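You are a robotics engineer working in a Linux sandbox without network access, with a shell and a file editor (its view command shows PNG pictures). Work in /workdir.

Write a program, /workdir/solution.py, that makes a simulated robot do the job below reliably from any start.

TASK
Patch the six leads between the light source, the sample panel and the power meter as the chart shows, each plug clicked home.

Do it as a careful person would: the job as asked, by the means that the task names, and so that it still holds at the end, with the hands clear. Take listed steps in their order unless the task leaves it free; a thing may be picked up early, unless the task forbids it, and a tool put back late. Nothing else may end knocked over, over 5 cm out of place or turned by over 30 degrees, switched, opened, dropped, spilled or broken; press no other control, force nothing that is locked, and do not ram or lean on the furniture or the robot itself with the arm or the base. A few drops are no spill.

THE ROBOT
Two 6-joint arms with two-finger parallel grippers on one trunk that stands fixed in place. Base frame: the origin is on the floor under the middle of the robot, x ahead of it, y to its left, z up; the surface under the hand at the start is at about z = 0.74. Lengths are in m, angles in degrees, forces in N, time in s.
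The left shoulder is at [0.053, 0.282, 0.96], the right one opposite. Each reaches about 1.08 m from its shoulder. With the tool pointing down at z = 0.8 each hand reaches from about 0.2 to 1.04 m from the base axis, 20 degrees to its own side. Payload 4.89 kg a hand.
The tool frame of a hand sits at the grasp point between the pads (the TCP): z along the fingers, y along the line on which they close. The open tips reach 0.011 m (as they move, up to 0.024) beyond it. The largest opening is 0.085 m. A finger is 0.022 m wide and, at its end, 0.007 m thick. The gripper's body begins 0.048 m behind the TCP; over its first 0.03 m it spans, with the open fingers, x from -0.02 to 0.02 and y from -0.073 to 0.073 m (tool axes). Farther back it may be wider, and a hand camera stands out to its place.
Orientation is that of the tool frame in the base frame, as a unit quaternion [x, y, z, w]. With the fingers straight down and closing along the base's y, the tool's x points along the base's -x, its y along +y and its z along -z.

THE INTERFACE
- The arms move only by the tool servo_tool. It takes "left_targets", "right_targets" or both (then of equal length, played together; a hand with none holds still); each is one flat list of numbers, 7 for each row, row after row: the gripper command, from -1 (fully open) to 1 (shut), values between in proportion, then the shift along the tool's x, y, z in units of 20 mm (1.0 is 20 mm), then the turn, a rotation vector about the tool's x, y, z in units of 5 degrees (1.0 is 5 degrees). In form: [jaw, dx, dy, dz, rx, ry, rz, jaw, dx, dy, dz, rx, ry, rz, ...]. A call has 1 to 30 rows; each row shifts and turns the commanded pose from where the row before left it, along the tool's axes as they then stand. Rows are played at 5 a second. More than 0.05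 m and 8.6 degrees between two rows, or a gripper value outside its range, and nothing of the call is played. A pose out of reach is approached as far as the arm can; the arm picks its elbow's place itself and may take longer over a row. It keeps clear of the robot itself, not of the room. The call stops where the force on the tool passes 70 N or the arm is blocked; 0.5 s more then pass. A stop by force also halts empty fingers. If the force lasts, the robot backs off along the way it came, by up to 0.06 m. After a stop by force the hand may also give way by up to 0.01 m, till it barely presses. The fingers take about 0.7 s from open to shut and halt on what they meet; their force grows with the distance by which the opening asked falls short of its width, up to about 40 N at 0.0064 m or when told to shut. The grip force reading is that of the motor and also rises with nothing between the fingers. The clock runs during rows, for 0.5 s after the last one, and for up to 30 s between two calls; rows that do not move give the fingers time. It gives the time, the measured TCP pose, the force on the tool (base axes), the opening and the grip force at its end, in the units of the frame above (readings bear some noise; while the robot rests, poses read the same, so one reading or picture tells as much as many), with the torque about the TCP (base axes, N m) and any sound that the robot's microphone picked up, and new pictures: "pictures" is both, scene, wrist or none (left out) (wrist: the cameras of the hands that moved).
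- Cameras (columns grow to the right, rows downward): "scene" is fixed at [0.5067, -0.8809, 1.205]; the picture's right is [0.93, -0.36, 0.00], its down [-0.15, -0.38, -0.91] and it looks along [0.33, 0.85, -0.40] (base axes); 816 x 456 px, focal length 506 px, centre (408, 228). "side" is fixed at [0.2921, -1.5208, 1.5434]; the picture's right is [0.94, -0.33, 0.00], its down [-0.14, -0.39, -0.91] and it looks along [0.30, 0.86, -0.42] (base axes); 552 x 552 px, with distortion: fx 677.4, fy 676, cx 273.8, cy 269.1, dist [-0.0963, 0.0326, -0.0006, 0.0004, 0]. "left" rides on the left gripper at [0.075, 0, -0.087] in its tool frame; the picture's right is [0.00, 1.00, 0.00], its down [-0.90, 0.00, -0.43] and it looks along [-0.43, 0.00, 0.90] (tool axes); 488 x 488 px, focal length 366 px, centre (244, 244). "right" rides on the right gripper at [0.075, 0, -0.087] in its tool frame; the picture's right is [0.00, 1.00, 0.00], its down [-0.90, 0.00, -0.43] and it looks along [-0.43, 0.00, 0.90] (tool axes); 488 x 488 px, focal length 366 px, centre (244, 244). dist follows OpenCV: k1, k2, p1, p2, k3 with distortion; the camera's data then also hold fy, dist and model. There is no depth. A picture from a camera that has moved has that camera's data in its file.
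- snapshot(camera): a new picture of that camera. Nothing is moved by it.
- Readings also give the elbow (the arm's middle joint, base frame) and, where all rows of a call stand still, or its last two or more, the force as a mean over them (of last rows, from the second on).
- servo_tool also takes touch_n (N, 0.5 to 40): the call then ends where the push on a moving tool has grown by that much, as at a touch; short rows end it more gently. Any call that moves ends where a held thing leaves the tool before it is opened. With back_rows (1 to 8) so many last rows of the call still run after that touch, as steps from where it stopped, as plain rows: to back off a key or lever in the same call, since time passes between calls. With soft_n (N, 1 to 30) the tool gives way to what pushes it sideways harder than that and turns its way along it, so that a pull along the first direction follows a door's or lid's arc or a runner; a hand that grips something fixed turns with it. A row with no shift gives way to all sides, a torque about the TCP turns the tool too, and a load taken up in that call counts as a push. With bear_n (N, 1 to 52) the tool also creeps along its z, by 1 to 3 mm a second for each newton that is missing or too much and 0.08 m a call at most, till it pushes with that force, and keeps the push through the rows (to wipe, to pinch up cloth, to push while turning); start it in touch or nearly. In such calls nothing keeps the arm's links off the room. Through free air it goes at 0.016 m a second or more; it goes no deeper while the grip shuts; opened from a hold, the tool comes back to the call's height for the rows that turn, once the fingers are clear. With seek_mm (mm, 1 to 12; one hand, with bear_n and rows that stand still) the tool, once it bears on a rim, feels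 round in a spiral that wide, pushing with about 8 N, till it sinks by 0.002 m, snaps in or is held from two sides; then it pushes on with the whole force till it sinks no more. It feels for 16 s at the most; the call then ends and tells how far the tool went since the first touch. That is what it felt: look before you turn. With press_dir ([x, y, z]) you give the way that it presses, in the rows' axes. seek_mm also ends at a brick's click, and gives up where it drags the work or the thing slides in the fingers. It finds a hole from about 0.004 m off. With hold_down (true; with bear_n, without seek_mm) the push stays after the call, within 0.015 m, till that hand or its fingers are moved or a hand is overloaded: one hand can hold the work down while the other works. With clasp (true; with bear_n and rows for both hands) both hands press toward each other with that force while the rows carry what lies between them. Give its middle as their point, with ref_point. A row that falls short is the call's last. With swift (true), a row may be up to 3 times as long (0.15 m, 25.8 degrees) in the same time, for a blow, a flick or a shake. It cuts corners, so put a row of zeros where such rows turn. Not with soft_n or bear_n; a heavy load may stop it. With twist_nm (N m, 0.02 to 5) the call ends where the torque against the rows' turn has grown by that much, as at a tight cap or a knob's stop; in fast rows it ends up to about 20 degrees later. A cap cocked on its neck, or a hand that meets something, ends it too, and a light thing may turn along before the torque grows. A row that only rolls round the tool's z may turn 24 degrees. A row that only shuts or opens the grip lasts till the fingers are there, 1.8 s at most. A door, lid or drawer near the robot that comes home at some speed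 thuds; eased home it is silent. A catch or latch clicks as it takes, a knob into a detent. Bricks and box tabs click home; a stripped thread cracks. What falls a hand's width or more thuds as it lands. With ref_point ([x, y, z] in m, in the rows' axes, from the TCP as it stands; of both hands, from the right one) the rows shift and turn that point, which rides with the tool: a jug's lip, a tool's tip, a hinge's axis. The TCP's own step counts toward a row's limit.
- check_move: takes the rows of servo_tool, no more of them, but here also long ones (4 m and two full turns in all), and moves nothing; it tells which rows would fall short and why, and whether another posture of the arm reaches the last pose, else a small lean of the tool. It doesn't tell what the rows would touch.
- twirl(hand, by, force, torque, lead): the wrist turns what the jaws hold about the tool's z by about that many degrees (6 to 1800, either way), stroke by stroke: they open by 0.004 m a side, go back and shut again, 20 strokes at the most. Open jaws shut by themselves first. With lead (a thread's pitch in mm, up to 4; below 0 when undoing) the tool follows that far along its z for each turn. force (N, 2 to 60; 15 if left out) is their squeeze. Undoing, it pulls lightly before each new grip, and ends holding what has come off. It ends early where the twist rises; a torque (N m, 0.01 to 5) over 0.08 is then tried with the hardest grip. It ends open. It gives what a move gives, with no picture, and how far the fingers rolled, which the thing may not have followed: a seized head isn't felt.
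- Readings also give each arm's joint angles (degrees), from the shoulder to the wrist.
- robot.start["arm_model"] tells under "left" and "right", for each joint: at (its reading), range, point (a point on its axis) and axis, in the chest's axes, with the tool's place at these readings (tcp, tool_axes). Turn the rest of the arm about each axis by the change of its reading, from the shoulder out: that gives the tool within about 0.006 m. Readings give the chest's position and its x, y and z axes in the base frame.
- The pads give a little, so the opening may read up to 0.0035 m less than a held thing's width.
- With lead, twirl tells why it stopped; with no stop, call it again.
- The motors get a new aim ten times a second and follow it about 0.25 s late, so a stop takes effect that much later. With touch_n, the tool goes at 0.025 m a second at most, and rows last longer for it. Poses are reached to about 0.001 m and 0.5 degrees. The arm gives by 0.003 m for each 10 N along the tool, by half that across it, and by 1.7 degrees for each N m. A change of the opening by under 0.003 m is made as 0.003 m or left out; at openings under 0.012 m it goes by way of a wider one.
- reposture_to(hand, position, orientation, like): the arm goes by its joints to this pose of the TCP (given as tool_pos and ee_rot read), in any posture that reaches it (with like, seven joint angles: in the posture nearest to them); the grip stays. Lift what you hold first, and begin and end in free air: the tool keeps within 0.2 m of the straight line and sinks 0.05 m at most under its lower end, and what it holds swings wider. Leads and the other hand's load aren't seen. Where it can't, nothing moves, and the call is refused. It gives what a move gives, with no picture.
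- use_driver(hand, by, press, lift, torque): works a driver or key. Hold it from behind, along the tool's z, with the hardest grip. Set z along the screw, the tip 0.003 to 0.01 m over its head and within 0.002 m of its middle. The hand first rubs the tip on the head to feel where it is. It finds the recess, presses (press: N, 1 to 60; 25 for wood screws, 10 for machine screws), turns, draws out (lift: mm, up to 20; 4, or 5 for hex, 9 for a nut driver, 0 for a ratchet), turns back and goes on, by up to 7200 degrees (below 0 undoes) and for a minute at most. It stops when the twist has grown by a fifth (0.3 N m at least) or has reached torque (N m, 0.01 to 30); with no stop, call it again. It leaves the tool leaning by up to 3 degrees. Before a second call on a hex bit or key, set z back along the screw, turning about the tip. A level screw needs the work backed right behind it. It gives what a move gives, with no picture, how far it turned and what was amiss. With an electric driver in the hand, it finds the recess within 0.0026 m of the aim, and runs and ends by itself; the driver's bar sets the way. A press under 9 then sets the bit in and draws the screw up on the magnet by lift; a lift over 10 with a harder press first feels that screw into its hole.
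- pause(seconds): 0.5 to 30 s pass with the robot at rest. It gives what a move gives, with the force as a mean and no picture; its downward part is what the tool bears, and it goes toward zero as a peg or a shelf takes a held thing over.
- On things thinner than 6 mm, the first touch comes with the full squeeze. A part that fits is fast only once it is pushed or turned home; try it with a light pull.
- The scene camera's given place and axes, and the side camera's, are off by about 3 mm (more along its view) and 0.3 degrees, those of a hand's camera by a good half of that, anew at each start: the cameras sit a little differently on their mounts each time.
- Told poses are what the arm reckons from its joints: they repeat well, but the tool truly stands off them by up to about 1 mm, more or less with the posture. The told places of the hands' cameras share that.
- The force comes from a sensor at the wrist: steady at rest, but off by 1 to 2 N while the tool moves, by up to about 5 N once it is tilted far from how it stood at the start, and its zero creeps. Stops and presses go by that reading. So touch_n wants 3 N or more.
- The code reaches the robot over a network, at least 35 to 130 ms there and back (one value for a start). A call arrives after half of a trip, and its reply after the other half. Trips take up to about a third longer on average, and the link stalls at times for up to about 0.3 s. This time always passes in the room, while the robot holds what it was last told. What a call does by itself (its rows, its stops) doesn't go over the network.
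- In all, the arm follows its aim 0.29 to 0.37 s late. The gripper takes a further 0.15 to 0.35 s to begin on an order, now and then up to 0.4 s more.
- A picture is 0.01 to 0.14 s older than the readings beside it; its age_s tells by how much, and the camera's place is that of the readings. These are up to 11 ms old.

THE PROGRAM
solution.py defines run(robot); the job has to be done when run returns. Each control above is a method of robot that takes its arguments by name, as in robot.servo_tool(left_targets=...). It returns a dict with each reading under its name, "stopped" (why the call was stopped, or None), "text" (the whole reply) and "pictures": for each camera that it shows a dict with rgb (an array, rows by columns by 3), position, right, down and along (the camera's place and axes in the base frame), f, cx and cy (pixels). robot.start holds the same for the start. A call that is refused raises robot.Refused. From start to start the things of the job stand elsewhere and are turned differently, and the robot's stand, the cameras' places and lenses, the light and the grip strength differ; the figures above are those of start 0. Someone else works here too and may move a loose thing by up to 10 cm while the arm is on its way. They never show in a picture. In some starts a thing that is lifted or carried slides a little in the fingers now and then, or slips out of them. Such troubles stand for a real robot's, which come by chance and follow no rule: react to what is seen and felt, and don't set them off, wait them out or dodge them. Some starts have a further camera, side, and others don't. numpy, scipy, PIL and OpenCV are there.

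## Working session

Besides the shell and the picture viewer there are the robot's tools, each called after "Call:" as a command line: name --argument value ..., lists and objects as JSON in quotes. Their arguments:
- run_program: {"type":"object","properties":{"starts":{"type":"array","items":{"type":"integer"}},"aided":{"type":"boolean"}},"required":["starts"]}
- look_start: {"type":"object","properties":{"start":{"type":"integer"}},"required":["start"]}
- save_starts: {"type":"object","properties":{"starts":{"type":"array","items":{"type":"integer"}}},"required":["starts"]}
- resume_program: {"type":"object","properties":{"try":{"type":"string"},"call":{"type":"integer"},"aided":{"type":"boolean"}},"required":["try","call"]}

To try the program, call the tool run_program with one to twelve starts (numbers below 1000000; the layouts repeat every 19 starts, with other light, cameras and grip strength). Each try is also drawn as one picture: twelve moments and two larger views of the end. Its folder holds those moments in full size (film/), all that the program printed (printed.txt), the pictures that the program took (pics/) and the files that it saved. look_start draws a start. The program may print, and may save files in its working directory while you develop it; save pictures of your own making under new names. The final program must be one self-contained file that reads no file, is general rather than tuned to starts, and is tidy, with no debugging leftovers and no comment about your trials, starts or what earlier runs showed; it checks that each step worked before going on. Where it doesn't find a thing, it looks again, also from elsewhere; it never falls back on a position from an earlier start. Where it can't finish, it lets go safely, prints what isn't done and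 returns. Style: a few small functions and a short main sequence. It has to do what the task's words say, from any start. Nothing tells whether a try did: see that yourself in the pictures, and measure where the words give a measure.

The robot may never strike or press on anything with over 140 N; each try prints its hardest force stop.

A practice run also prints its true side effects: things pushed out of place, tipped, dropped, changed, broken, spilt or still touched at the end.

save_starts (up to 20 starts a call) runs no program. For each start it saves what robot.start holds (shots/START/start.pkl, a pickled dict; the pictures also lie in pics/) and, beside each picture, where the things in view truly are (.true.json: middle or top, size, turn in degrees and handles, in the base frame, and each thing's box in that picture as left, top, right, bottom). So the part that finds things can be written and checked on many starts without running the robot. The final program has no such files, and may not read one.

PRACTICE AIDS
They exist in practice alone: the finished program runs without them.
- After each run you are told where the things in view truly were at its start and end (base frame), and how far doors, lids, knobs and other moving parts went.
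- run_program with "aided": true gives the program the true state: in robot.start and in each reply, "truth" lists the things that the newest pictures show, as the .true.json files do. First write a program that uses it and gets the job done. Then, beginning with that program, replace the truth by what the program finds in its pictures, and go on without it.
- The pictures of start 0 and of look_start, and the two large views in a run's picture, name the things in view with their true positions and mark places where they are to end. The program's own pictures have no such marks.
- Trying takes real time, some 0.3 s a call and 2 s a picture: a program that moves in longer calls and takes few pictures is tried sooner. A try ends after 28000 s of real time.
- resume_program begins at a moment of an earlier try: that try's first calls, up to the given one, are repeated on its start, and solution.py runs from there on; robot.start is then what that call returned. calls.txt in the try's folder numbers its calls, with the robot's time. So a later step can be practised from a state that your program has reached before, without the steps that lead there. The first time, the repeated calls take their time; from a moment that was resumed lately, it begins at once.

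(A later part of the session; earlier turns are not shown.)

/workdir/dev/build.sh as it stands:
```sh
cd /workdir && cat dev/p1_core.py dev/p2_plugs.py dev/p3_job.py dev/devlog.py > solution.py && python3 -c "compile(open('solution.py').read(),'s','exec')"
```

```bash
cd /workdir; sh dev/build.sh; wc -l dev/p*.py; python3 dev/jx.py -a 021_start0 021_start1 021_start4
```

```text
  302 dev/p1_core.py
  244 dev/p2_plugs.py
  568 dev/p3_job.py
   17 dev/pic.py
    8 dev/pics.py
 1139 total
== 021_start0: 8 jobs, t=525.9, .py", line 1079, in recover
    raise Stuck(f"the {hand.name} hand is caught")
<run_path>.Stuck: the left hand is caught
  #74 none X x [seen 2/12]
  #78 yellow fish l fish[0.65 0.06]-80 g0.0 [seen 2/12]
  #92 yellow fish l fish[0.65 0.13]-90 g0.0 [seen 2/12]
  #105 yellow fish l fish[0.65 0.2 ]10 g0.7 tug#110(6) tug#111(7) tug#112(9) tug#113(10) tug#114(9) tug#115(9) INTERRUPTED thud [seen 2/12]
  #125 yellow fish l fish[0.65 0.16]-90 g0.0 [seen 2/12]
  #138 yellow fish l fish[0.65 0.11]-90 g0.0 [seen 2/12]
  #151 yellow fish l fish[0.65 0.23]0 g0.7 tug#156(6) tug#157(8) tug#158(10) tug#159(10) tug#160(10) tug#161(10) INTERRUPTED thud [seen 2/12]
  #171 yellow fish l fish[0.67 0.23]-10 g0.7 tug#178(6) tug#179(10) tug#183(5) FORCE#185(108) INTERRUPTED tug#188(12) tug#189(10) tug#190(10) tug#191(9) tug#192(10) tug#193(11) tug#196(6) tug#197(9) tug#200(5) tug#201(8) tug#202(10) tug#205(5) tug#206(8) tug#209(5) tug#210(9)
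== 021_start1: 8 jobs, t=587.9, [('A', True), ('2 IN', True), ('3 OUT', False), ('X', True)]
  #74 none X x [seen 2/12]
  #78 yellow fish l fish[0.6  0.31]60 g0.0 [seen 2/12]
  #92 yellow fish l fish[0.68 0.29]-10 g0.7 tug#99(7) tug#100(12) tug#101(8) INTERRUPTED [seen 2/12]
  #111 yellow fish l fish[0.6  0.19]-80 g0.0 [seen 2/12]
  #124 yellow fish l fish[0.6  0.26]20 g1.2 [seen 3/12]
  #139 yellow 2IN l (0.67,0.24,38) g10.8 relay (0.67,0.25,37) g10.8 passed 14.5 OK [seen 2/11]
  #176 blue X r (0.68,-0.29,95) OK [seen 1/10]
  #192 blue 3OUT r (0.69,-0.15,17) land5.4 push6.1 push11.0 push16.6 press home
== 021_start4: 10 jobs, t=569.6, [('A', True), ('2 IN', False), ('3 OUT', False), ('X', True)]
  #74 none X x [seen 2/12]
  #78 yellow fish l fish[0.65 0.21]20 g0.8 tug#84(7) tug#85(7) tug#86(9) tug#87(10) INTERRUPTED thud [seen 2/12]
  #97 yellow fish l fish[0.65 0.12]-90 g0.0 [seen 2/12]
  #110 yellow fish l fish[0.65 0.24]10 g0.4 tug#115(6) tug#116(8) tug#117(10) INTERRUPTED [seen 2/12]
  #127 yellow fish l fish[0.65 0.14]-90 g0.0 [seen 2/12]
  #140 yellow fish l fish[0.65 0.17]-90 g0.0 [seen 2/12]
  #153 yellow fish l fish[0.66 0.25]-10 g0.8 tug#160(7) tug#161(11) [seen 2/12]
  #169 yellow fish l fish[0.65 0.08]-90 g0.8 tug#178(6) [seen 3/12]
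  #183 yellow 2IN r (0.72,0.04,96) land8.8 [seen 3/12]
  #191 blue X r (0.70,-0.27,40) OK
```

```bash
cd /workdir; cat dev/p1_core.py
```

```text
"""Patch six fibre leads between the light source, the sample panel and the power meter as the chart shows."""
from contextlib import suppress
from dataclasses import dataclass, replace

import cv2
import numpy as np
from scipy.ndimage import map_coordinates
from scipy.optimize import least_squares, minimize
from scipy.spatial.transform import Rotation

PORT_NAMES = ["A", "B", "C", "1 IN", "1 OUT", "2 IN", "2 OUT", "3 IN", "3 OUT", "X", "Y", "Z"]
HUES = {"red": (2, 10), "orange": (23, 11), "yellow": (53, 15),
        "green": (108, 30), "blue": (221, 20), "purple": (279, 25)}  # middle and half width, degrees
UP = np.array([0.0, 0.0, 1.0])

# Sizes of the equipment (m). Places along a plug count from its middle toward its tip.
BENCH, BENCH_DEPTH, BOX_HEIGHT = 0.74, 0.27, 0.112
PORT_HEIGHT, PORT_PITCH, PLATE = 0.046, 0.044, (0.030, 0.018)
PLUG_TIP, PLUG_WIDTH, PLUG_HEIGHT = 0.031, 0.014, 0.011

# The gripper (m, degrees).
FINGERTIP, FINGER_HALF, FINGER_THICK = 0.0237, 0.011, 0.007
FINGER_MARK = np.array([0.0064, 0.0, 0.0169])  # the middle of the open fingers' outline, in tool axes
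WIDE, STRADDLE = 0.085, 0.019
LEAN, HOVER, CARRY, STEP = 10.0, 0.07, 0.11, 0.048
SNAG = 9.0  # N: a cable that pulls this hard is caught somewhere
MOST_TRIES, MOST_STEPS = 30, 110  # for each lead; in all
# Its outline astride a plug: height over the fingertips, half depth and half width; then its wrist and camera.
OUTLINE = np.array([(0.0, 0.011, 0.017), (0.042, 0.013, 0.036), (0.055, 0.02, 0.047), (0.095, 0.02, 0.069), (0.107, 0.02, 0.069)])
GRIPPER = np.array([(x, y, FINGERTIP - height) for height in np.arange(0.0, 0.107, 0.005)
                    for deep, wide in [[np.interp(height, OUTLINE[:, 0], size) for size in OUTLINE.T[1:]]]
                    for x in np.linspace(-deep, deep, 3) for y in np.linspace(-wide, wide, 9)]
                   + [(x, y, FINGERTIP - height) for x, height in ((-0.037, 0.093), (0.037, 0.093), (-0.056, 0.108), (0.1, 0.108))
                      for y in (-0.025, 0.025)])


class Stuck(Exception):
    """The job cannot be carried on."""


class Interrupted(Exception):
    """A move was refused, or stopped where nothing should have been in its way."""

    def __init__(self, hand, reason):
        super().__init__(reason)
        self.hand = hand


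def heading(yaw):
    return np.array([np.cos(np.radians(yaw)), np.sin(np.radians(yaw)), 0.0])


def wrap(angle):
    return (angle + 180.0) % 360.0 - 180.0


def frame(yaw, lean, roll=0.0):
    """Tool axes with the fingers down, leaning toward the heading yaw and rolled about that heading."""
    return Rotation.from_euler("ZXY", [yaw, roll, -lean], degrees=True).as_matrix() * [-1, 1, -1]


# ---------------------------------------------------------------- moving

class Hand:
    def __init__(self, robot, name):
        self.robot, self.name = robot, name
        self.side = 1 if name == "left" else -1
        self.home = np.array([0.58, 0.50 * self.side - 0.08, 1.03])
        self.jaw, self.heard, self.other = -1.0, "", None
        self.read(robot.start)
        self.camera = (robot.start["pictures"][name]["position"] - self.position) @ self.axes  # in tool axes

    def read(self, reply):
        self.reply = reply
        self.position = np.array(reply[self.name + "_tool_pos"], float)
        self.axes = Rotation.from_quat(reply[self.name + "_ee_rot"]).as_matrix()
        self.force = np.array(reply[self.name + "_ft_force"], float)
        self.gap = reply[self.name + "_finger_gap"]

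    @property
    def angles(self):
        yaw, roll, back = Rotation.from_matrix(self.axes * [-1, 1, -1]).as_euler("ZXY", degrees=True)
        return np.array([yaw, -back, roll])

    @property
    def shut(self):
        return self.jaw > 0.99

    @property
    def holds(self):
        return self.shut and self.gap > 0.0003

    @property
    def parked(self):
        return np.linalg.norm(self.position - self.home) < 0.02

    def set_gap(self, gap):
        """The opening that the next rows ask for."""
        self.jaw = 1.0 - 2.0 * gap / WIDE

    def play(self, rows, picture=False, **options):
        """Play rows of (shift, turn). Only a call that feels its way may stop early."""
        for first in range(0, len(rows), 30):
            flat = [float(v) for row in rows[first:first + 30] for v in (self.jaw, *row)]
            shown = "wrist" if picture and first + 30 >= len(rows) else "none"
            try:
                self.read(self.robot.servo_tool(**{self.name + "_targets": flat}, pictures=shown, **options))
            except self.robot.Refused as refusal:
                raise Interrupted(self, refusal) from refusal
            LOG(self, len(rows), options)  #DEV
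            self.heard += str(self.reply.get("heard", ""))
            if self.reply["stopped"] and options:
                return
            if self.reply["stopped"]:
                raise Interrupted(self, self.reply["stopped"])

    def rows(self, path, step=STEP):
        """Rows along straight lines through poses given as (position, (yaw, lean[, roll]))."""
        rows, here = [], np.r_[self.position, self.angles]
        for position, angles in path:
            there = np.r_[position, angles, 0.0][:6]
            change = there - here
            count = int(max(np.linalg.norm(change[:3]) / step, np.abs(change[3:]).sum() / 8.4)) + 1
            for k in range(count):
                before, after = (frame(*(here + change * i / count)[3:]) for i in (k, k + 1))
                turn = Rotation.from_matrix(before.T @ after).as_rotvec(degrees=True)
                rows.append([*(change[:3] / count @ before / 0.02), *(turn / 5.0)])
            here = there
        return rows

    def move(self, *path, step=STEP, **options):
        self.play(self.rows(path, step), **options)

    def shift(self, by, **options):
        self.move((self.position + by, self.angles), **options)

    def ease(self, *path):
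        """Move among the cables: go on after a passing tug, but give up at a taut cable or a lost plug."""
        slack, held = self.force, self.holds
        for pose in path:
            for tugs in range(1, 7):
                self.move(pose, step=0.035, touch_n=SNAG)
                if not self.reply["stopped"]:
                    break
                if tugs == 6 or held and not self.holds or np.linalg.norm(self.force - slack) > SNAG:
                    raise Interrupted(self, self.reply["stopped"])

    def grip(self, gap):
        self.set_gap(gap)
        self.play([[0.0] * 6])

    def look(self, *path):
        """Move, come to rest and take a picture with the hand's camera."""
        self.play(self.rows(path) + [[0.0] * 6] * 2, picture=True)
        pictures = self.reply.get("pictures") or self.robot.snapshot(camera=self.name)["pictures"]
        return View(pictures[self.name], self.position + self.axes @ self.camera)

    def reaches(self, position, angles, spare=0.0):
        """Whether the arm gets there with its elbow still bent and its wrist within range."""
        along = frame(*angles)[:, 2]
        wrist = position - 0.242 * along - [0.06, 0.42 * self.side, 0.96]
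        radius = np.sqrt(max(wrist[0] ** 2 + wrist[1] ** 2 - 0.134 ** 2, 1e-4))
        bearing = np.degrees(np.arctan2(wrist[1], wrist[0]) + self.side * np.arctan2(0.134, radius))
        link = np.cross(along, heading(bearing + 90.0))
        link *= 0.1 / np.linalg.norm(link)
        stretch = np.hypot(radius - link @ heading(bearing), wrist[2] - link[2])
        return stretch < 0.80 - spare and max(abs(angles[0] - bearing) - 10.0, abs(angles[0])) < 153.0 - 500.0 * spare

    def park(self):
        if not self.parked:
            self.move((np.r_[self.position[:2], max(self.position[2], 0.90)], self.angles), (self.home, (0.0, 0.0)))

    def alone(self):
        """This hand, once the other is out of its way."""
        self.other.park()
        return self


# ---------------------------------------------------------------- seeing

class View:
    """A hand camera's picture, balanced so that grey things are grey, and its geometry."""

    def __init__(self, picture, eye):
        self.eye, self.axes = eye, np.array([picture[key] for key in ("right", "down", "along")], float)
        self.focal, self.middle = picture["f"], np.array([picture["cx"], picture["cy"]]) - 0.5
        rgb = cv2.GaussianBlur(np.asarray(picture["rgb"], np.float32), (0, 0), 0.6)
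        grey = (rgb.min(2) > 0.75 * rgb.max(2)) & (rgb.min(2) > 0.8 * np.median(rgb))
        self.rgb = rgb / np.median(rgb[grey] if grey.any() else rgb, axis=0)

    def pixels(self, points):
        seen = (points - self.eye) @ self.axes.T
        return seen[..., :2] / np.maximum(seen[..., 2:], 1e-3) * self.focal + self.middle

    def rays(self, pixels):
        return (pixels - self.middle) / self.focal @ self.axes[:2] + self.axes[2]

    def meet(self, pixels, point, normal):
        """Where the rays of these pixels meet a plane."""
        rays = self.rays(pixels)
        return self.eye + rays * ((point - self.eye) @ normal / (rays @ normal))[..., None]


def vividness(rgb):
    """How much (0 to 1) each pixel shows a colour rather than grey."""
    _, saturation, value = cv2.split(cv2.cvtColor(rgb, cv2.COLOR_RGB2HSV))
    return np.clip((saturation - 0.17) / 0.15, 0, 1) * np.clip((saturation * value - 0.08) / 0.08, 0, 1)


def colour_maps(rgb):
    """How much (0 to 1) each pixel shows each lead's colour."""
    hue, vivid = cv2.cvtColor(rgb, cv2.COLOR_RGB2HSV)[..., 0], vividness(rgb)
    return {name: vivid * (np.abs(wrap(hue - middle)) < width) for name, (middle, width) in HUES.items()}


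def falling_edge(profile):
    """Where a run of brightness values drops most steeply."""
    drop = np.maximum(-np.diff(profile), 1e-6)
    peak = int(np.argmax(np.convolve(drop, np.ones(3), "same")))
    near = np.arange(max(peak - 2, 0), min(peak + 3, len(drop)))
    return near @ drop[near] / drop[near].sum() + 0.5


def calibrate(hand, views):
    """Correct the told place of the hand's camera by where its last views show the wide open fingers."""
    grey, view = np.max([view.rgb.mean(2) for view in views], axis=0).clip(0, 0.85), views[-1]
    tips, insides = [], []
    for image in (grey, grey[:, ::-1]):
        column = int(140 - falling_edge(image[330:352, 140:95:-1].mean(0)))
        tips.append(280 + falling_edge(image[280:318, column - 18:column - 10].mean(1)))
        insides.append(140 - falling_edge(image[int(tips[-1]) + 38:int(tips[-1]) + 47, 140:95:-1].mean(0)))
    left, right = insides[0], grey.shape[1] - 1 - insides[1]
    depth = WIDE * view.focal / (right - left)
    slopes = (np.array([(left + right) / 2, np.mean(tips)]) - view.middle) / view.focal
    seen = np.r_[slopes * [depth, depth - 0.009], depth]
    shift = view.axes @ (hand.position + hand.axes @ FINGER_MARK - view.eye) - seen
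    LOGV("fingers", np.round(tips, 1), round(left, 1), round(right, 1), (hand.camera + shift @ view.axes @ hand.axes) * 1000)  #DEV
    if abs(tips[0] - tips[1]) < 2.5 and np.abs(shift).max() < 0.010:
        hand.camera = hand.camera + shift @ view.axes @ hand.axes
        for view in views:
            view.eye = view.eye + shift @ view.axes


def find_plates(view):
    """Pixels and rough places of the dark plates that surround the sockets."""
    grey = view.rgb.mean(2)
    dark = grey < 0.6 * cv2.morphologyEx(grey, cv2.MORPH_CLOSE, np.ones((45, 45)))
    dark = cv2.morphologyEx(dark.astype(np.uint8), cv2.MORPH_CLOSE, np.ones((2, 2)))
    found = []
    for outline in cv2.findContours(dark, cv2.RETR_LIST, cv2.CHAIN_APPROX_NONE)[0]:
        area, moments = -cv2.contourArea(outline, True), cv2.moments(outline)
        if area < 150 or area < 0.85 * cv2.contourArea(cv2.convexHull(outline)):
            continue
        pixel = np.array([moments["m10"], moments["m01"]]) / moments["m00"] - 1.0
        if view.rays(pixel)[2] > -0.15 or outline.min() < 2 or outline.max() > grey.shape[0] - 3:
            continue
        place = view.meet(pixel, UP * (BENCH + PORT_HEIGHT), UP)
        size = np.ptp(view.meet(outline[:, 0].astype(float), place, heading(0.0)), axis=0)[1:]
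        if np.all(np.abs(size / PLATE - 1) < (0.2, 0.25)):
            found.append((pixel, place))
    return found


def find_sockets(view):
    """Places of the sockets that a view shows in runs of three; their spacing gives the distance."""
    def places(pose):
        return pose[:3] + np.outer([1, 0, -1], PORT_PITCH * heading(pose[3] + 90.0))

    plates, found = sorted(find_plates(view), key=lambda plate: -plate[1][1]), []
    for run in zip(plates, plates[1:], plates[2:]):
        pixels, rough = (np.array(values) for values in zip(*run))
        fit = least_squares(lambda pose: (view.pixels(places(pose)) - pixels).ravel(), np.r_[rough[1], 0.0],
                            x_scale=[0.001, 0.001, 0.001, 1.0])
        if np.abs(fit.fun).max() < 1.0 and np.linalg.norm(fit.x[:3] - rough[1]) < 0.02:
            found += list(places(fit.x))
    return found


def read_chart(view):
    """The colours of the lines that end at the chart's twelve port marks, from A to Z, or None."""
    value = view.rgb.max(2)
    mark = value < 0.5 * cv2.morphologyEx(value, cv2.MORPH_CLOSE, np.ones((15, 15)))
    beyond = np.any([np.roll(mark, -rows, axis=0) for rows in (2, 3, 4)], axis=0)  # the picture is upside down
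    ends, names = [], []
    for name, colour in colour_maps(view.rgb).items():
        line = cv2.morphologyEx((colour > 0.7).astype(np.uint8), cv2.MORPH_OPEN, np.ones((7, 1)))
        tips = cv2.dilate(line & beyond, np.ones((5, 5)))
        middles = cv2.connectedComponentsWithStats(tips)[3][1:]
        ends += list(middles)
        names += [name] * len(middles)
    ends = np.reshape(ends, (-1, 2))
    for first in ends:
        for last in ends[ends[:, 0] < first[0] - 120]:
            slope = (last[1] - first[1]) / (last[0] - first[0])
            off = np.abs(ends[:, 1] - first[1] - slope * (ends[:, 0] - first[0]))
            row = np.flatnonzero((off < 3.5) & (ends[:, 0] <= first[0]) & (ends[:, 0] >= last[0]))
            row = row[np.argsort(-ends[row, 0])]
            colours = [names[i] for i in row]
            if sorted(colours) == sorted(2 * list(HUES)) and set(np.argsort(np.diff(ends[row, 0]))[:2]) == {2, 8}:
                return colours
    return None
```

```bash
cd /workdir; cat dev/p2_plugs.py
```

```text
@dataclass
class Plug:
    """A lying plug (or a stretch of its lead): its middle and the heading of its tip."""
    colour: str
    place: np.ndarray
    yaw: float
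    score: float = 0.0

    def points(self, along, across):
        """A grid of points on the level of its axis, given in mm from its middle."""
        along, across = (grid.reshape(-1, 1) / 1000 for grid in np.meshgrid(along, across))
        return self.place + along * heading(self.yaw) + across * heading(self.yaw + 90.0)

    def moved(self, along):
        return replace(self, place=self.place + along * heading(self.yaw))

    def distance(self, other):
        return np.linalg.norm(self.place - other.place)


def skin(*parts):
    """Patches on a plug's sides and top: place (along, across, above), size with the facing (across, above), and kind.

    Each part is given by its two ends and its half widths there (mm), whether it is square, and whether it is coloured.
    """
    patches, turn = [], np.radians(np.arange(-45.0, 226.0, 22.5))
    for ends, halves, square, coloured in parts:
        shape = np.c_[np.cos(turn), np.sin(turn)]
        shape = np.clip(1.42 * shape, -1, 1) * [1.0, PLUG_HEIGHT / PLUG_WIDTH] if square else shape
        for along in np.arange(ends[0] + 1, ends[1], 2):
            outline = shape * np.interp(along, ends, halves)
            patches += [(along, *middle, side[1], -side[0], coloured)
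                        for middle, side in zip((outline[1:] + outline[:-1]) / 2, np.diff(outline, axis=0))]
    return np.array(patches)


SKIN = skin(((-41, -31), (1.3, 1.3), False, True), ((-31, -11), (2.0, 4.3), False, False),  # cable and boot
            ((-10, 18), (7.0, 7.0), True, True), ((19, 31), (5.6, 5.6), True, False))  # housing and nose


class BenchMap:
    """A part of the bench as if seen from straight above, in cells of 1 mm."""

    def __init__(self, view, low, high):
        self.view, self.corner = view, np.r_[low, BENCH + PLUG_HEIGHT / 2]
        x, y = np.meshgrid(*(np.arange(a, b, 0.001) for a, b in zip(low, high)), indexing="ij")
        pixels = view.pixels(np.dstack([x, y, np.full_like(x, self.corner[2])])).astype(np.float32)
        rgb = cv2.remap(view.rgb, pixels, None, cv2.INTER_LINEAR, borderValue=(0.8, 0.8, 0.8))
        self.colours = {name: cv2.GaussianBlur(layer, (0, 0), 1.0) for name, layer in colour_maps(rgb).items()}
        self.vivid = cv2.GaussianBlur(vividness(rgb), (0, 0), 1.0)
        ground = cv2.morphologyEx(rgb.min(2), cv2.MORPH_CLOSE, np.ones((35, 35)))
        dark = np.clip((0.64 - rgb.max(2) / np.maximum(ground, 0.3)) / 0.18, 0, 1)
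        self.dark = cv2.GaussianBlur(dark, (0, 0), 0.8) * (1 - self.vivid)

    def values(self, layer, points):
        """The layer where these points appear in it."""
        eye = self.view.eye
        flat = eye + (points - eye) * ((self.corner[2] - eye[2]) / (points[:, 2:] - eye[2]))
        return map_coordinates(layer, (flat - self.corner)[:, :2].T * 1000, order=1)

    def match(self, plug):
        """How well (-1 to 1) the map shows a plug at this pose; what other leads hide counts neither for nor against."""
        axes = np.array([heading(plug.yaw), heading(plug.yaw + 90.0), UP])
        points, facing = plug.place + SKIN[:, :3] @ axes / 1000, SKIN[:, 3:5] @ axes[1:] @ (self.view.eye - plug.place)
        own, dark, vivid = (self.values(layer, points) for layer in (self.colours[plug.colour], self.dark, self.vivid))
        fitting = np.where(SKIN[:, 5], own + vivid, 2 * dark + vivid - 0.5 * own) - 1
        spilling = self.values(self.colours[plug.colour], plug.points(np.arange(-8, 17, 4), [-12, 12])).mean()
        return np.average(fitting, weights=np.maximum(facing, 1e-9)) - 0.3 * spilling

    def fit(self, colour, cell):
        """The best pose for a plug whose housing lies at this cell."""
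        def plug_at(pose):
            return Plug(colour, self.corner + np.r_[pose[:2], 0] / 1000, wrap(3 * pose[2])).moved(-0.004)

        def misfit(pose):
            return -self.match(plug_at(pose))

        rough = min((np.r_[cell, yaw / 3] for yaw in range(0, 360, 10)), key=misfit)
        best = min((minimize(misfit, pose, method="Nelder-Mead",
                             options={"initial_simplex": pose + 3 * np.eye(4, 3), "xatol": 0.15, "fatol": 0.002})
                    for pose in (rough, rough + [0, 0, 60])), key=lambda result: result.fun)
        return replace(plug_at(best.x), score=-best.fun)

    def plugs(self, colour):
        """The plugs of one colour that are wholly in view, the clearest first."""
        solid, found = cv2.GaussianBlur(self.colours[colour], (0, 0), 6.0), []
        for _ in range(6):
            if solid.max() < 0.40:
                break
            cell = np.unravel_index(np.argmax(solid), solid.shape)
            plug = self.fit(colour, cell)
            cv2.circle(solid, (int(cell[1]), int(cell[0])), 13, 0.0, -1)
            ends = self.view.pixels(plug.points([-28, 28], [0])) - self.view.middle
            if plug.score > 0.3 and np.abs(ends).max() < self.view.middle[0]:
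                found.append(plug)
        found.sort(key=lambda plug: -plug.score)
        return [plug for k, plug in enumerate(found) if all(plug.distance(better) > 0.013 for better in found[:k])]

    def strangers(self, plug, along, across, above=0.004):
        """The share that other leads cover of a patch on or beside the plug (a span and offsets in mm)."""
        points = plug.points(np.arange(*along), across) + above * UP
        return np.mean(self.values(self.vivid, points) - self.values(self.colours[plug.colour], points))

    def crossed(self, plug):
        """Whether its own or another cable lies over the plug's housing, or another over its boot and along its side."""
        along = np.arange(-70, 50)
        own = np.array([self.values(self.colours[plug.colour], plug.points(along, [across]) + 0.005 * UP) for across in (-12, 12)])
        beside = max(self.strangers(plug, (-11, 12), side * np.array([7, 8.5, 10]), 0.002) for side in (-1, 1))
        return (own.max(1).min() > 0.6 and -16 < along[own.argmax(1)].mean() < 18
                or self.strangers(plug, (-9, 18), [-4, -2, 0, 2, 4], PLUG_HEIGHT / 2) > 0.04
                or beside > 0.45 and self.strangers(plug, (-40, -11), [-2, 0, 2]) > 0.03)

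    def cable(self, plug):
        """Stretches of the plug's cable, with their distance ahead of its middle."""
        here = plug.moved(-0.031)
        for step in range(1, 30):
            ways = [replace(here, yaw=here.yaw + turn).moved(-0.005) for turn in (0, -8, 8, -16, 16, -27, 27, -40, 40)]
            seen = [self.values(self.colours[plug.colour], way.points([-9, -6, -3, 0, 3], [0])).mean() for way in ways]
            if max(seen) < 0.15:
                return
            here = ways[int(np.argmax(seen - 0.015 * np.arange(len(ways))))]
            if step % 3 == 0:
                yield -0.031 - 0.005 * step, here

    def stretches(self, colour):
        """Stretches of a lead's cable from all over the map."""
        def shown(part):
            return self.values(self.colours[colour], part.points(np.arange(-12, 13, 3), [0])).mean()

        line = self.colours[colour].copy()
        while line.max() > 0.45:
            cell = np.unravel_index(np.argmax(line), line.shape)
            cv2.circle(line, (int(cell[1]), int(cell[0])), 15, 0.0, -1)
            part = max((Plug(colour, self.corner + np.r_[cell, 0] / 1000, yaw) for yaw in range(-90, 90, 10)), key=shown)
            if shown(part) > 0.4:
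                yield part

    def pinch(self, part, along, cost, gap=STRADDLE, most_roll=9):
        """An upright grasp on a part of a lead; other cables on and beside the part add to its cost."""
        beside = self.values(self.vivid, part.points(np.arange(-11, 12), [-13, -10, -7, 7, 10, 13]) + 0.004 * UP).mean()
        cost += 2 * self.strangers(part, (-11, 12), [-3, 0, 3]) + beside
        return Grasp(part, along, wrap(2 * part.yaw) / 2, gap, 0.0, most_roll, cost=cost)

    def grasps(self, plug):
        """The ways to take hold of a plug: by its housing to carry it, else by its boot, nose or cable to slide it."""
        return [replace(by_housing(plug), cost=2.5 * self.crossed(plug)),
                self.pinch(plug.moved(-0.024), -0.024, 0.5, 0.014, 27), self.pinch(plug.moved(0.031), 0.031, 0.6, 0.017, 18),
                *(self.pinch(part, along, 2.1 - along) for along, part in self.cable(plug))]


@dataclass
class Grasp:
    """The fingers astride a part of a lying lead that is this far (along) ahead of its plug's middle."""
    part: Plug
    along: float
    yaw: float
    gap: float
    lean: float
    most_roll: int = 0
    roll: float = 0.0
    cost: float = 0.0

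    @property
    def on_cable(self):
        return self.along < -0.03

    def pose(self, height):
        """The tool's pose with the fingers' lowest corner this high over the bench."""
        axes, down = frame(self.yaw, self.lean, self.roll), frame(self.yaw, 0.0, self.roll)[:, 2]
        corner = np.abs(axes[2, :2]) @ [FINGER_HALF, self.gap / 2 + FINGER_THICK]
        tips = self.part.place + down / down[2] * (BENCH + height + corner - self.part.place[2])
        tips[:2] += 0.002 * down[:2]  # rolled, the lower finger is to meet the part first
        return tips - FINGERTIP * axes[:, 2], (self.yaw, self.lean, self.roll)

    def carried(self, plug, spot):
        """The same grasp once the plug has been taken to another spot."""
        turn = Rotation.from_euler("z", wrap(spot.yaw - plug.yaw), degrees=True)
        return replace(self, part=replace(self.part, place=spot.place + turn.apply(self.part.place - plug.place)),
                       yaw=self.yaw + wrap(spot.yaw - plug.yaw))


def by_housing(plug):
    return Grasp(plug, 0.0, plug.yaw, STRADDLE, LEAN)


def by_front(plug):
    """A grasp on the front of the housing, which leaves its rear to the other hand."""
    return Grasp(plug.moved(0.02), 0.02, plug.yaw, STRADDLE, 0.0)


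@dataclass
class Hold:
    """How a plug sits in the fingers: its middle in tool axes, and the lean of the tool that makes it level."""
    middle: np.ndarray
    lean: float

    @classmethod
    def at(cls, plug, position, angles):
        """The hold that fingers at this pose get on a lying plug."""
        return cls((plug.place - position) @ frame(*angles) * [1, 0, 1], angles[1])

    def point(self, along, across=0.0, above=0.0):
        return self.middle + np.array([along, across, above]) @ frame(0.0, self.lean)

    def pose(self, tip, yaw):
        """The tool's pose that puts the plug's tip there, level and pointing along yaw."""
        return tip - frame(yaw, self.lean) @ self.point(PLUG_TIP), (yaw, self.lean)

    def fit_to_insert(self):
        ahead = (frame(0.0, self.lean) @ (self.middle - [0.0, 0.0, FINGERTIP]))[0]
        return -0.004 < ahead < 0.012 and 4.0 < self.lean < 28.0


def measure_hold(hand, view, colour, expected):
    """The hold as the picture shows it; None if the plug is gone or back to front, or another cable hangs on its nose."""
    def pixel(hold, *mark):
        return view.pixels(hand.position + hand.axes @ hold.point(*mark))

    def hold_at(change):
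        return Hold(expected.point(0.0015 * change[0], 0.0, 0.001 * change[1]), expected.lean + 4.0 * change[2])

    def shown(layer, alongs, acrosses):
        pixels = np.array([pixel(hold, along / 1000, across / 1000, 0.004) for along in alongs for across in acrosses])
        return map_coordinates(layer, pixels.T[::-1], order=1).mean()

    column = int(round(pixel(expected, 0.0)[0]))
    strip = view.rgb[:, column - 2:column + 3].mean(1, keepdims=True)
    coloured, light = colour_maps(strip)[colour][:, 0] > 0.5, (2 * strip.max(2) - strip.min(2))[:, 0]
    runs = np.flatnonzero(np.diff(np.r_[0, coloured | (light > 0.75), 0])).reshape(-1, 2)
    housings = [run for run in runs if 235 < run[0] < 340 and 35 < run[1] - run[0] < 95 and coloured[slice(*run)].mean() > 0.25]
    if not housings:
        LOGV("no hold", runs.tolist())  #DEV
        return None
    rows = [row - 5 + falling_edge(sign * light[row - 5:row + 5]) for row, sign in zip(housings[0], (-1, 1))]
    edges = [(-0.0105, 0.0, 0.0051), (0.018, 0.0, 0.0052)]
    fit = least_squares(lambda change: np.r_[np.subtract([pixel(hold_at(change), *edge)[1] for edge in edges], rows), change],
                        np.zeros(3))
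    hold, maps = hold_at(fit.x), colour_maps(view.rgb)
    foreign = shown(sum(maps.values()) - maps[colour], range(20, 28), (-3, 0, 3))
    blunt = min(shown(1.0 * (view.rgb.max(2) < 0.5), range(-22, -18), [across]) for across in (-4.6, 4.6))
    LOGV("hold", colour, np.round(rows, 1), fit.x * [1.5, 1, 4], fit.fun[:2], f"foreign {foreign:.3f} blunt {blunt:.2f}")  #DEV
    return hold if foreign < 0.12 and blunt < 0.7 else None
```

```bash
cd /workdir; sed -n 1,300p dev/p3_job.py
```

```text
# ---------------------------------------------------------------- the station

@dataclass
class Port:
    name: str
    places: dict  # as each hand sees it
    yaw: float = 0.0
    colour: str = ""
    filled: bool = False
    clicked: bool = False

    @property
    def place(self):
        return np.mean(list(self.places.values()), axis=0)

    def ahead(self, hand, distance):
        """The point this far in front of the socket."""
        seen = self.places.get(hand.name, self.place)
        return np.r_[seen[:2], BENCH + PORT_HEIGHT] - distance * heading(self.yaw)


def group_sockets(seen):
    """The twelve ports from left to right, from each hand's sightings; None unless they make up the three boxes."""
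    sideways = np.sort([place[1] for places in seen.values() for place in places])[::-1]
    groups = np.split(sideways, np.flatnonzero(np.diff(sideways) < -PORT_PITCH / 2) + 1)
    if len(groups) != len(PORT_NAMES):
        return None
    ports = []
    for name, group in zip(PORT_NAMES, groups):
        near = {hand: [place for place in places if group[-1] <= place[1] <= group[0]] for hand, places in seen.items()}
        ports.append(Port(name, {hand: np.median(places, axis=0) for hand, places in near.items() if places}))
    for box in (ports[:3], ports[3:9], ports[9:]):
        row = box[0].place - box[-1].place
        if abs(np.linalg.norm(row) - PORT_PITCH * (len(box) - 1)) > 0.01:
            return None
        for port in box:
            port.yaw = np.degrees(np.arctan2(-row[0], row[1]))
    return ports


def find_ports(hands):
    """Look along the fronts of the boxes with both hands, from other distances too if need be."""
    seen = {hand.name: [] for hand in hands}
    for forward in (0.76, 0.81, 0.70):
        for hand in hands:
            hand.alone().set_gap(WIDE)
            views = [hand.look((np.array([forward, hand.side * y - 0.08, 0.93]), (0.0, 35.0))) for y in (0.34, 0.19, 0.04)]
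            calibrate(hand, views)
            seen[hand.name] += [place for view in views for place in find_sockets(view)]
        ports = group_sockets(seen)
        if ports:
            LOGV(*(f"{port.name} {port.yaw:.1f} {port.places}\n" for port in ports))  #DEV
            return ports
    raise Stuck("the twelve sockets were not found")


def assign_colours(hand, ports):
    middle = np.mean([port.place for port in ports], axis=0)
    for back, aside, lean in ((0.13, 0.03, 65), (0.17, -0.06, 62), (0.17, 0.12, 62), (0.09, 0.0, 68), (0.22, 0.03, 70)):
        colours = read_chart(hand.look((np.array([middle[0] - back, middle[1] + aside, 1.0]), (0.0, lean))))
        if colours:
            for port, colour in zip(ports, colours):
                port.colour = colour
            return
    raise Stuck("the chart could not be read")


class Station:
    """The ports, what was last seen of the loose plugs in front of them, and what has been tried."""

    def __init__(self, ports):
        self.ports = ports
        self.face = min(port.place[0] for port in ports)
        self.edge, self.middle = self.face - BENCH_DEPTH, np.mean([port.place[1] for port in ports])
        self.plugs, self.maps, self.tried, self.last = [], [], [], None

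    def open_ports(self, colour=None):
        return [port for port in self.ports if not port.filled and colour in (None, port.colour)]

    def others(self, plug):
        return [other for other in self.plugs if other.colour != plug.colour or other.distance(plug) > 0.015]

    def mates(self, plug):
        return [other for other in self.others(plug) if other.colour == plug.colour]

    def tries(self, colour):
        return sum(grasp.part.colour == colour for grasp in self.tried)

    def map_around(self, view, place, size):
        return BenchMap(view, place[:2] - size, np.minimum(place[:2] + size, [self.face + 0.006, np.inf]))

    def loose_plugs(self, bench, colour):
        """The map's plugs of this colour, without those that sit in a port."""
        seated = [bench.view.meet(bench.view.pixels(port.place - 0.02 * heading(port.yaw)), bench.corner, UP)
                  for port in self.ports if port.filled and port.colour == colour]
        return [plug for plug in bench.plugs(colour) if all(np.linalg.norm(plug.place - spot) > 0.015 for spot in seated)]

    def survey(self, hand):
        """Find the loose plugs from above; look from further places as long as some are missing."""
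        self.plugs, self.maps = [], []
        hand.set_gap(WIDE)
        for back, aside, roll in ((0.19, 0.0, 0), (0.19, 0.0, -22), (0.19, 0.0, 22), (0.28, 0.1 * hand.side, 0)):
            spot = np.array([self.face - back, self.middle + aside, 1.11])
            while not hand.reaches(spot, (0.0, 0.0, roll)):
                spot[1] += 0.02 * hand.side
            view = hand.look((spot, (0.0, 0.0, roll + np.degrees(np.arctan2(self.middle + aside - spot[1], 0.45)))))
            self.maps.append(self.map_around(view, np.array([self.face, self.middle]), np.array([0.36, 0.55])))
            for colour in HUES:
                known = [plug for plug in self.plugs if plug.colour == colour]
                wanted = len(self.open_ports(colour)) - len(known)
                if wanted:
                    self.plugs += [plug for plug in self.loose_plugs(self.maps[-1], colour)
                                   if all(plug.distance(other) > 0.015 for other in known)][:wanted]
            if len(self.plugs) == len(self.open_ports()):
                break
        LOGV("survey", *(f"{p.colour[0]}({p.place[0]:.3f},{p.place[1]:.3f},{p.yaw:.0f},{p.score:.1f})" for p in self.plugs))  #DEV

    def has_room(self, grasp, loose=()):
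        """Whether the gripper fits there beside the boxes, the seated plugs and these loose ones."""
        position, angles = grasp.pose(0.0)
        points = position + (GRIPPER + np.sign(GRIPPER) * [0.0, (grasp.gap - STRADDLE) / 2, 0.0]) @ frame(*angles).T
        hit = (points[:, 0] > self.face - 0.0015) & (points[:, 2] < BENCH + BOX_HEIGHT)
        for port in self.ports:
            offset = points - port.place
            hit |= port.filled & (offset[:, 0] > -0.055) & (np.abs(offset[:, 1]) < 0.012) & (offset[:, 2] < 0.009)
        for plug in loose:
            along, across, above = np.array([heading(plug.yaw), heading(plug.yaw + 90.0), UP]) @ (points - plug.place).T
            half = np.interp(along, [-0.025, -0.012, -0.01, PLUG_TIP], [0.002, 0.004, 0.007, 0.007], 0.0, 0.0)
            hit |= (np.abs(across) < half) & (above < 0.8 * half)
        return not hit.any()

    def fitted(self, hand, grasp, loose, spare):
        """The grasp, rolled just enough away from the boxes; None if it has no room or is out of reach."""
        for roll in range(0, grasp.most_roll + 1, 3):
            rolled = replace(grasp, roll=-roll * np.sign(grasp.yaw))
            if self.has_room(rolled, loose):
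                return rolled if all(hand.reaches(*rolled.pose(height), spare) for height in (0.0, HOVER)) else None
        return None

    def best_grasp(self, hand, grasps, loose, spare=0.0):
        """The most promising of these grasps that the hand can make; what failed in the same place counts against one."""
        def failures(grasp):
            near = 0.02 if grasp.on_cable else 0.008
            return sum(old.along == grasp.along and old.part.distance(grasp.part) < near for old in self.tried)

        grasps = [replace(grasp, cost=grasp.cost + 1.3 * failures(grasp)) for grasp in grasps if self.tries(grasp.part.colour) < MOST_TRIES]
        return next(filter(None, (self.fitted(hand, grasp, loose, spare) for grasp in sorted(grasps, key=lambda grasp: grasp.cost))), None)

    def can_take(self, hand, grasp):
        """Whether the hand can make this grasp, even if the plug ends up a little nearer to the boxes."""
        nearer = replace(grasp, part=replace(grasp.part, place=grasp.part.place + 0.006 * heading(0.0)))
        return hand.reaches(*nearer.pose(HOVER), 0.012) and self.has_room(nearer)

    def best_spot(self, plug, spots, usable, effort):
        """The clearest and nearest of these places for the plug, among those that are usable; a cable is better drawn than pushed."""
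        def cost(spot):
            patch = spot.points(np.arange(-35, 40, 3), np.arange(-18, 19, 3))
            patch = patch[np.linalg.norm(patch - plug.moved(0.004).place, axis=1) > 0.02]
            backward = max(0.0, (plug.place - spot.place) @ heading(plug.yaw))
            return (2 * max(bench.values(bench.vivid, patch).mean() for bench in self.maps) + effort * spot.distance(plug) + 2 * backward
                    + abs(wrap(spot.yaw - plug.yaw)) / 1000 + 0.15 * sum(spot.distance(other) < 0.045 for other in others))

        others = self.others(plug)
        on_bench = [spot for spot in spots if self.edge + 0.055 < spot.place[0] < self.face - 0.06]
        return next((spot for spot in sorted(on_bench, key=cost) if usable(spot) and self.has_room(by_housing(spot), others)), None)

    def free_spot(self, plug, hand, taker=None, way=by_housing):
        """A clear place where the hand can lay the plug that it holds, and the taker can take it in this way."""
        def usable(spot):
            return self.can_take(hand, by_housing(spot)) and self.can_take(taker or hand, way(spot))

        spots = [replace(plug, place=np.array([self.face - back, self.middle + aside, plug.place[2]]), yaw=share * plug.yaw)
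                 for back in np.arange(0.08, 0.215, 0.015) for aside in np.arange(-0.34, 0.35, 0.02) for share in (1.0, 0.5, 0.0)]
        return self.best_spot(plug, spots, usable, 1.5) or replace(plug, place=np.r_[self.face - 0.15, plug.place[1:]])


# ---------------------------------------------------------------- handling loose plugs

def close_look(hand, station, plug, grasp):
    """The plug as seen from just above it (None if it is no longer there), and the map around it."""
    over = replace(grasp, part=plug)
    hand.set_gap(STRADDLE)
    bench = station.map_around(hand.look(over.pose(HOVER + 0.05), over.pose(HOVER)), plug.place, 0.08)
    same = [seen for seen in station.loose_plugs(bench, plug.colour) if seen.distance(plug) < 0.02]
    LOGV("close", *(f"({p.place[0]:.4f},{p.place[1]:.4f},{p.yaw:.1f},{p.score:.2f},{bench.crossed(p)})" for p in same))  #DEV
    return (same[0] if same else None), bench


def take(hand, grasp, level):
    """Feel for the bench astride the part and shut the fingers this high over it; whether they got down that far."""
    slope = abs(np.sin(np.radians(grasp.roll)))
    turning = [(hand.position + 0.06 * UP, hand.angles), grasp.pose(HOVER + 0.06)] * int(abs(grasp.yaw - hand.angles[0]) > 25)
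    hand.set_gap(grasp.gap)
    hand.move(*turning, grasp.pose(HOVER), grasp.pose(HOVER if grasp.roll else 0.02))
    hand.move(grasp.pose(-0.003), touch_n=4)
    landed = hand.position[2] - grasp.pose(0.0)[0][2]
    LOGV("touch", round(landed * 1000, 1))  #DEV
    if landed < 0.0055:
        free = landed + (0.0013 if landed > 0.002 else 0.0005)  # so as not to rub a cable that a finger stands on
        hand.move(grasp.pose(max(level - slope * (grasp.gap / 2 + FINGER_THICK), free) - 0.003 * slope))
        hand.grip(0.0)
        LOGV("gap", round(hand.gap * 1000, 1))  #DEV
    return hand.shut


def take_hanging(hand, grasp):
    """Shut the fingers on a cable that hangs from the bench's edge, a hand's width further down."""
    position, angles = grasp.pose(-0.1)
    before = position - 0.08 * heading(0.0)
    hand.move((before + 0.3 * UP, angles), (before, angles))
    hand.move((position, angles), touch_n=5)
    hand.grip(0.0)
    LOGV("gap", round(hand.gap * 1000, 1))  #DEV
    hand.ease((position - 0.045 * heading(0.0), angles), (position + [-0.045, 0.0, 0.16], angles))
    return hand.holds


def lies_flat(hand):
    """Whether the fingers hold a plug's housing squarely by its width."""
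    return hand.holds and abs(hand.gap - PLUG_WIDTH) < 0.00095


def lies_on_side(hand):
    return hand.holds and abs(hand.gap - PLUG_HEIGHT - 0.0005) < 0.0015


def let_go(hand, station, gap=STRADDLE + 0.002):
    """Open the fingers and draw them out toward the ports, so that a loop that lies round one of them goes slack."""
    hand.grip(gap)
    out = hand.position - 0.05 * frame(hand.angles[0], 0.0, hand.angles[2])[:, 2]
    clear = np.array([np.clip(station.face - 0.1, out[0] - 0.04, out[0] + 0.07), out[1], max(BENCH + 0.17, out[2])])
    hand.ease((out, hand.angles), (clear if hand.reaches(clear, hand.angles) else np.r_[out[:2], clear[2]], hand.angles))


def lifted(hand, station):
    """The first pose of a carry: above the seated plugs and away from the boxes."""
    return np.array([min(hand.position[0], station.face - 0.07), hand.position[1], BENCH + CARRY]), hand.angles


def pull_clear(hand, station, bench, plug):
    """Draw the held plug out from under cables that lie over its nose or its boot."""
    start, forward, ahead = hand.position, heading(plug.yaw), by_housing(plug.moved(0.05))
    if bench.strangers(plug, (19, 29), [-2, 0, 2]) > 0.08:
        LOGV("back out")  #DEV
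        hand.ease((start + 0.002 * UP - 0.033 * forward, hand.angles))
    if (bench.strangers(plug, (-60, -7), [-2, 0, 2]) > 0.025 and ahead.part.place[0] < station.face - 0.06
            and station.has_room(ahead) and hand.reaches(*ahead.pose(0.0))):
        LOGV("draw on")  #DEV
        hand.ease((hand.position + 0.01 * UP, hand.angles), (start + 0.012 * UP + 0.05 * forward, hand.angles))


def lay_down(hand, station, hold, spot):
    tip = spot.moved(PLUG_TIP).place
    path = [hold.pose(tip + height * UP, spot.yaw) for height in (0.08, 0.014)]
    hand.ease(lifted(hand, station), *path)
    hand.move(hold.pose(tip - 0.003 * UP, spot.yaw), touch_n=3)
    let_go(hand, station)
    station.last = spot


def put_back(hand, station):
    """Give way to what pulls at the hand, and set down whatever its fingers hold, clear of the boxes."""
    pull = np.linalg.norm(hand.force)
    if pull > 6.0:
        hand.shift(0.03 * hand.force / pull, touch_n=SNAG)
    if hand.position[2] < BENCH:
        hand.shift(-0.05 * heading(0.0), touch_n=15)
        hand.shift(UP * (BENCH + CARRY - hand.position[2]), touch_n=15)
    elif hand.holds:
        hand.shift([min(0.0, station.face - 0.115 - hand.position[0]), 0.0, 0.0], touch_n=15)
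        hand.shift(UP * (BENCH + FINGERTIP - hand.position[2]), touch_n=3)
    let_go(hand, station)


def slide(hand, station, plug, grasp, crossed):
    """Slide a plug along the bench to a place nearby where it can be picked up, out from under a cable if need be."""
    def usable(spot):
        end, outward = grasp.carried(plug, spot), np.sign(grasp.along) * heading(grasp.part.yaw)
        return ((not crossed and not grasp.on_cable or (end.part.place - grasp.part.place) @ outward > 0.04)
                and end.part.place[0] > station.edge + 0.015 and hand.reaches(*end.pose(HOVER)) and station.has_room(end)
                and any(station.can_take(taker, by_housing(spot)) for taker in (hand, hand.other)))

    spots = [replace(plug, place=plug.place + by * heading(way), yaw=yaw) for by in (0.02, 0.032, 0.045, 0.06, 0.08, 0.11)
             for way in range(0, 360, 20) for yaw in {plug.yaw, np.clip(plug.yaw, -95.0, 95.0)}]
    spot = station.best_spot(plug, spots, usable, 6.0)
    LOGV("slide", spot and f"({spot.place[0]:.3f},{spot.place[1]:.3f},{spot.yaw:.0f})")  #DEV
    if spot:
        if take(hand, grasp, 0.0 if grasp.on_cable else 0.003) and grasp.on_cable == (hand.gap < 0.005):
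            height = hand.position[2] - grasp.pose(0.0)[0][2] + 0.002
            hand.move(grasp.pose(height), grasp.carried(plug, spot).pose(height), step=0.006, touch_n=12)
            station.last = spot
        let_go(hand, station, grasp.gap + 0.002)


def fish(hand, station, grasp):
    """Lift a lead by its cable till the plug at its end hangs free, and lay it out along the bench."""
    LOGV("JOB", grasp.part.colour, "fish", hand.name, 0.0, 0.0)  #DEV
    LOGV(f"fish{grasp.part.place[:2].round(2)}{grasp.part.yaw}")  #DEV
```

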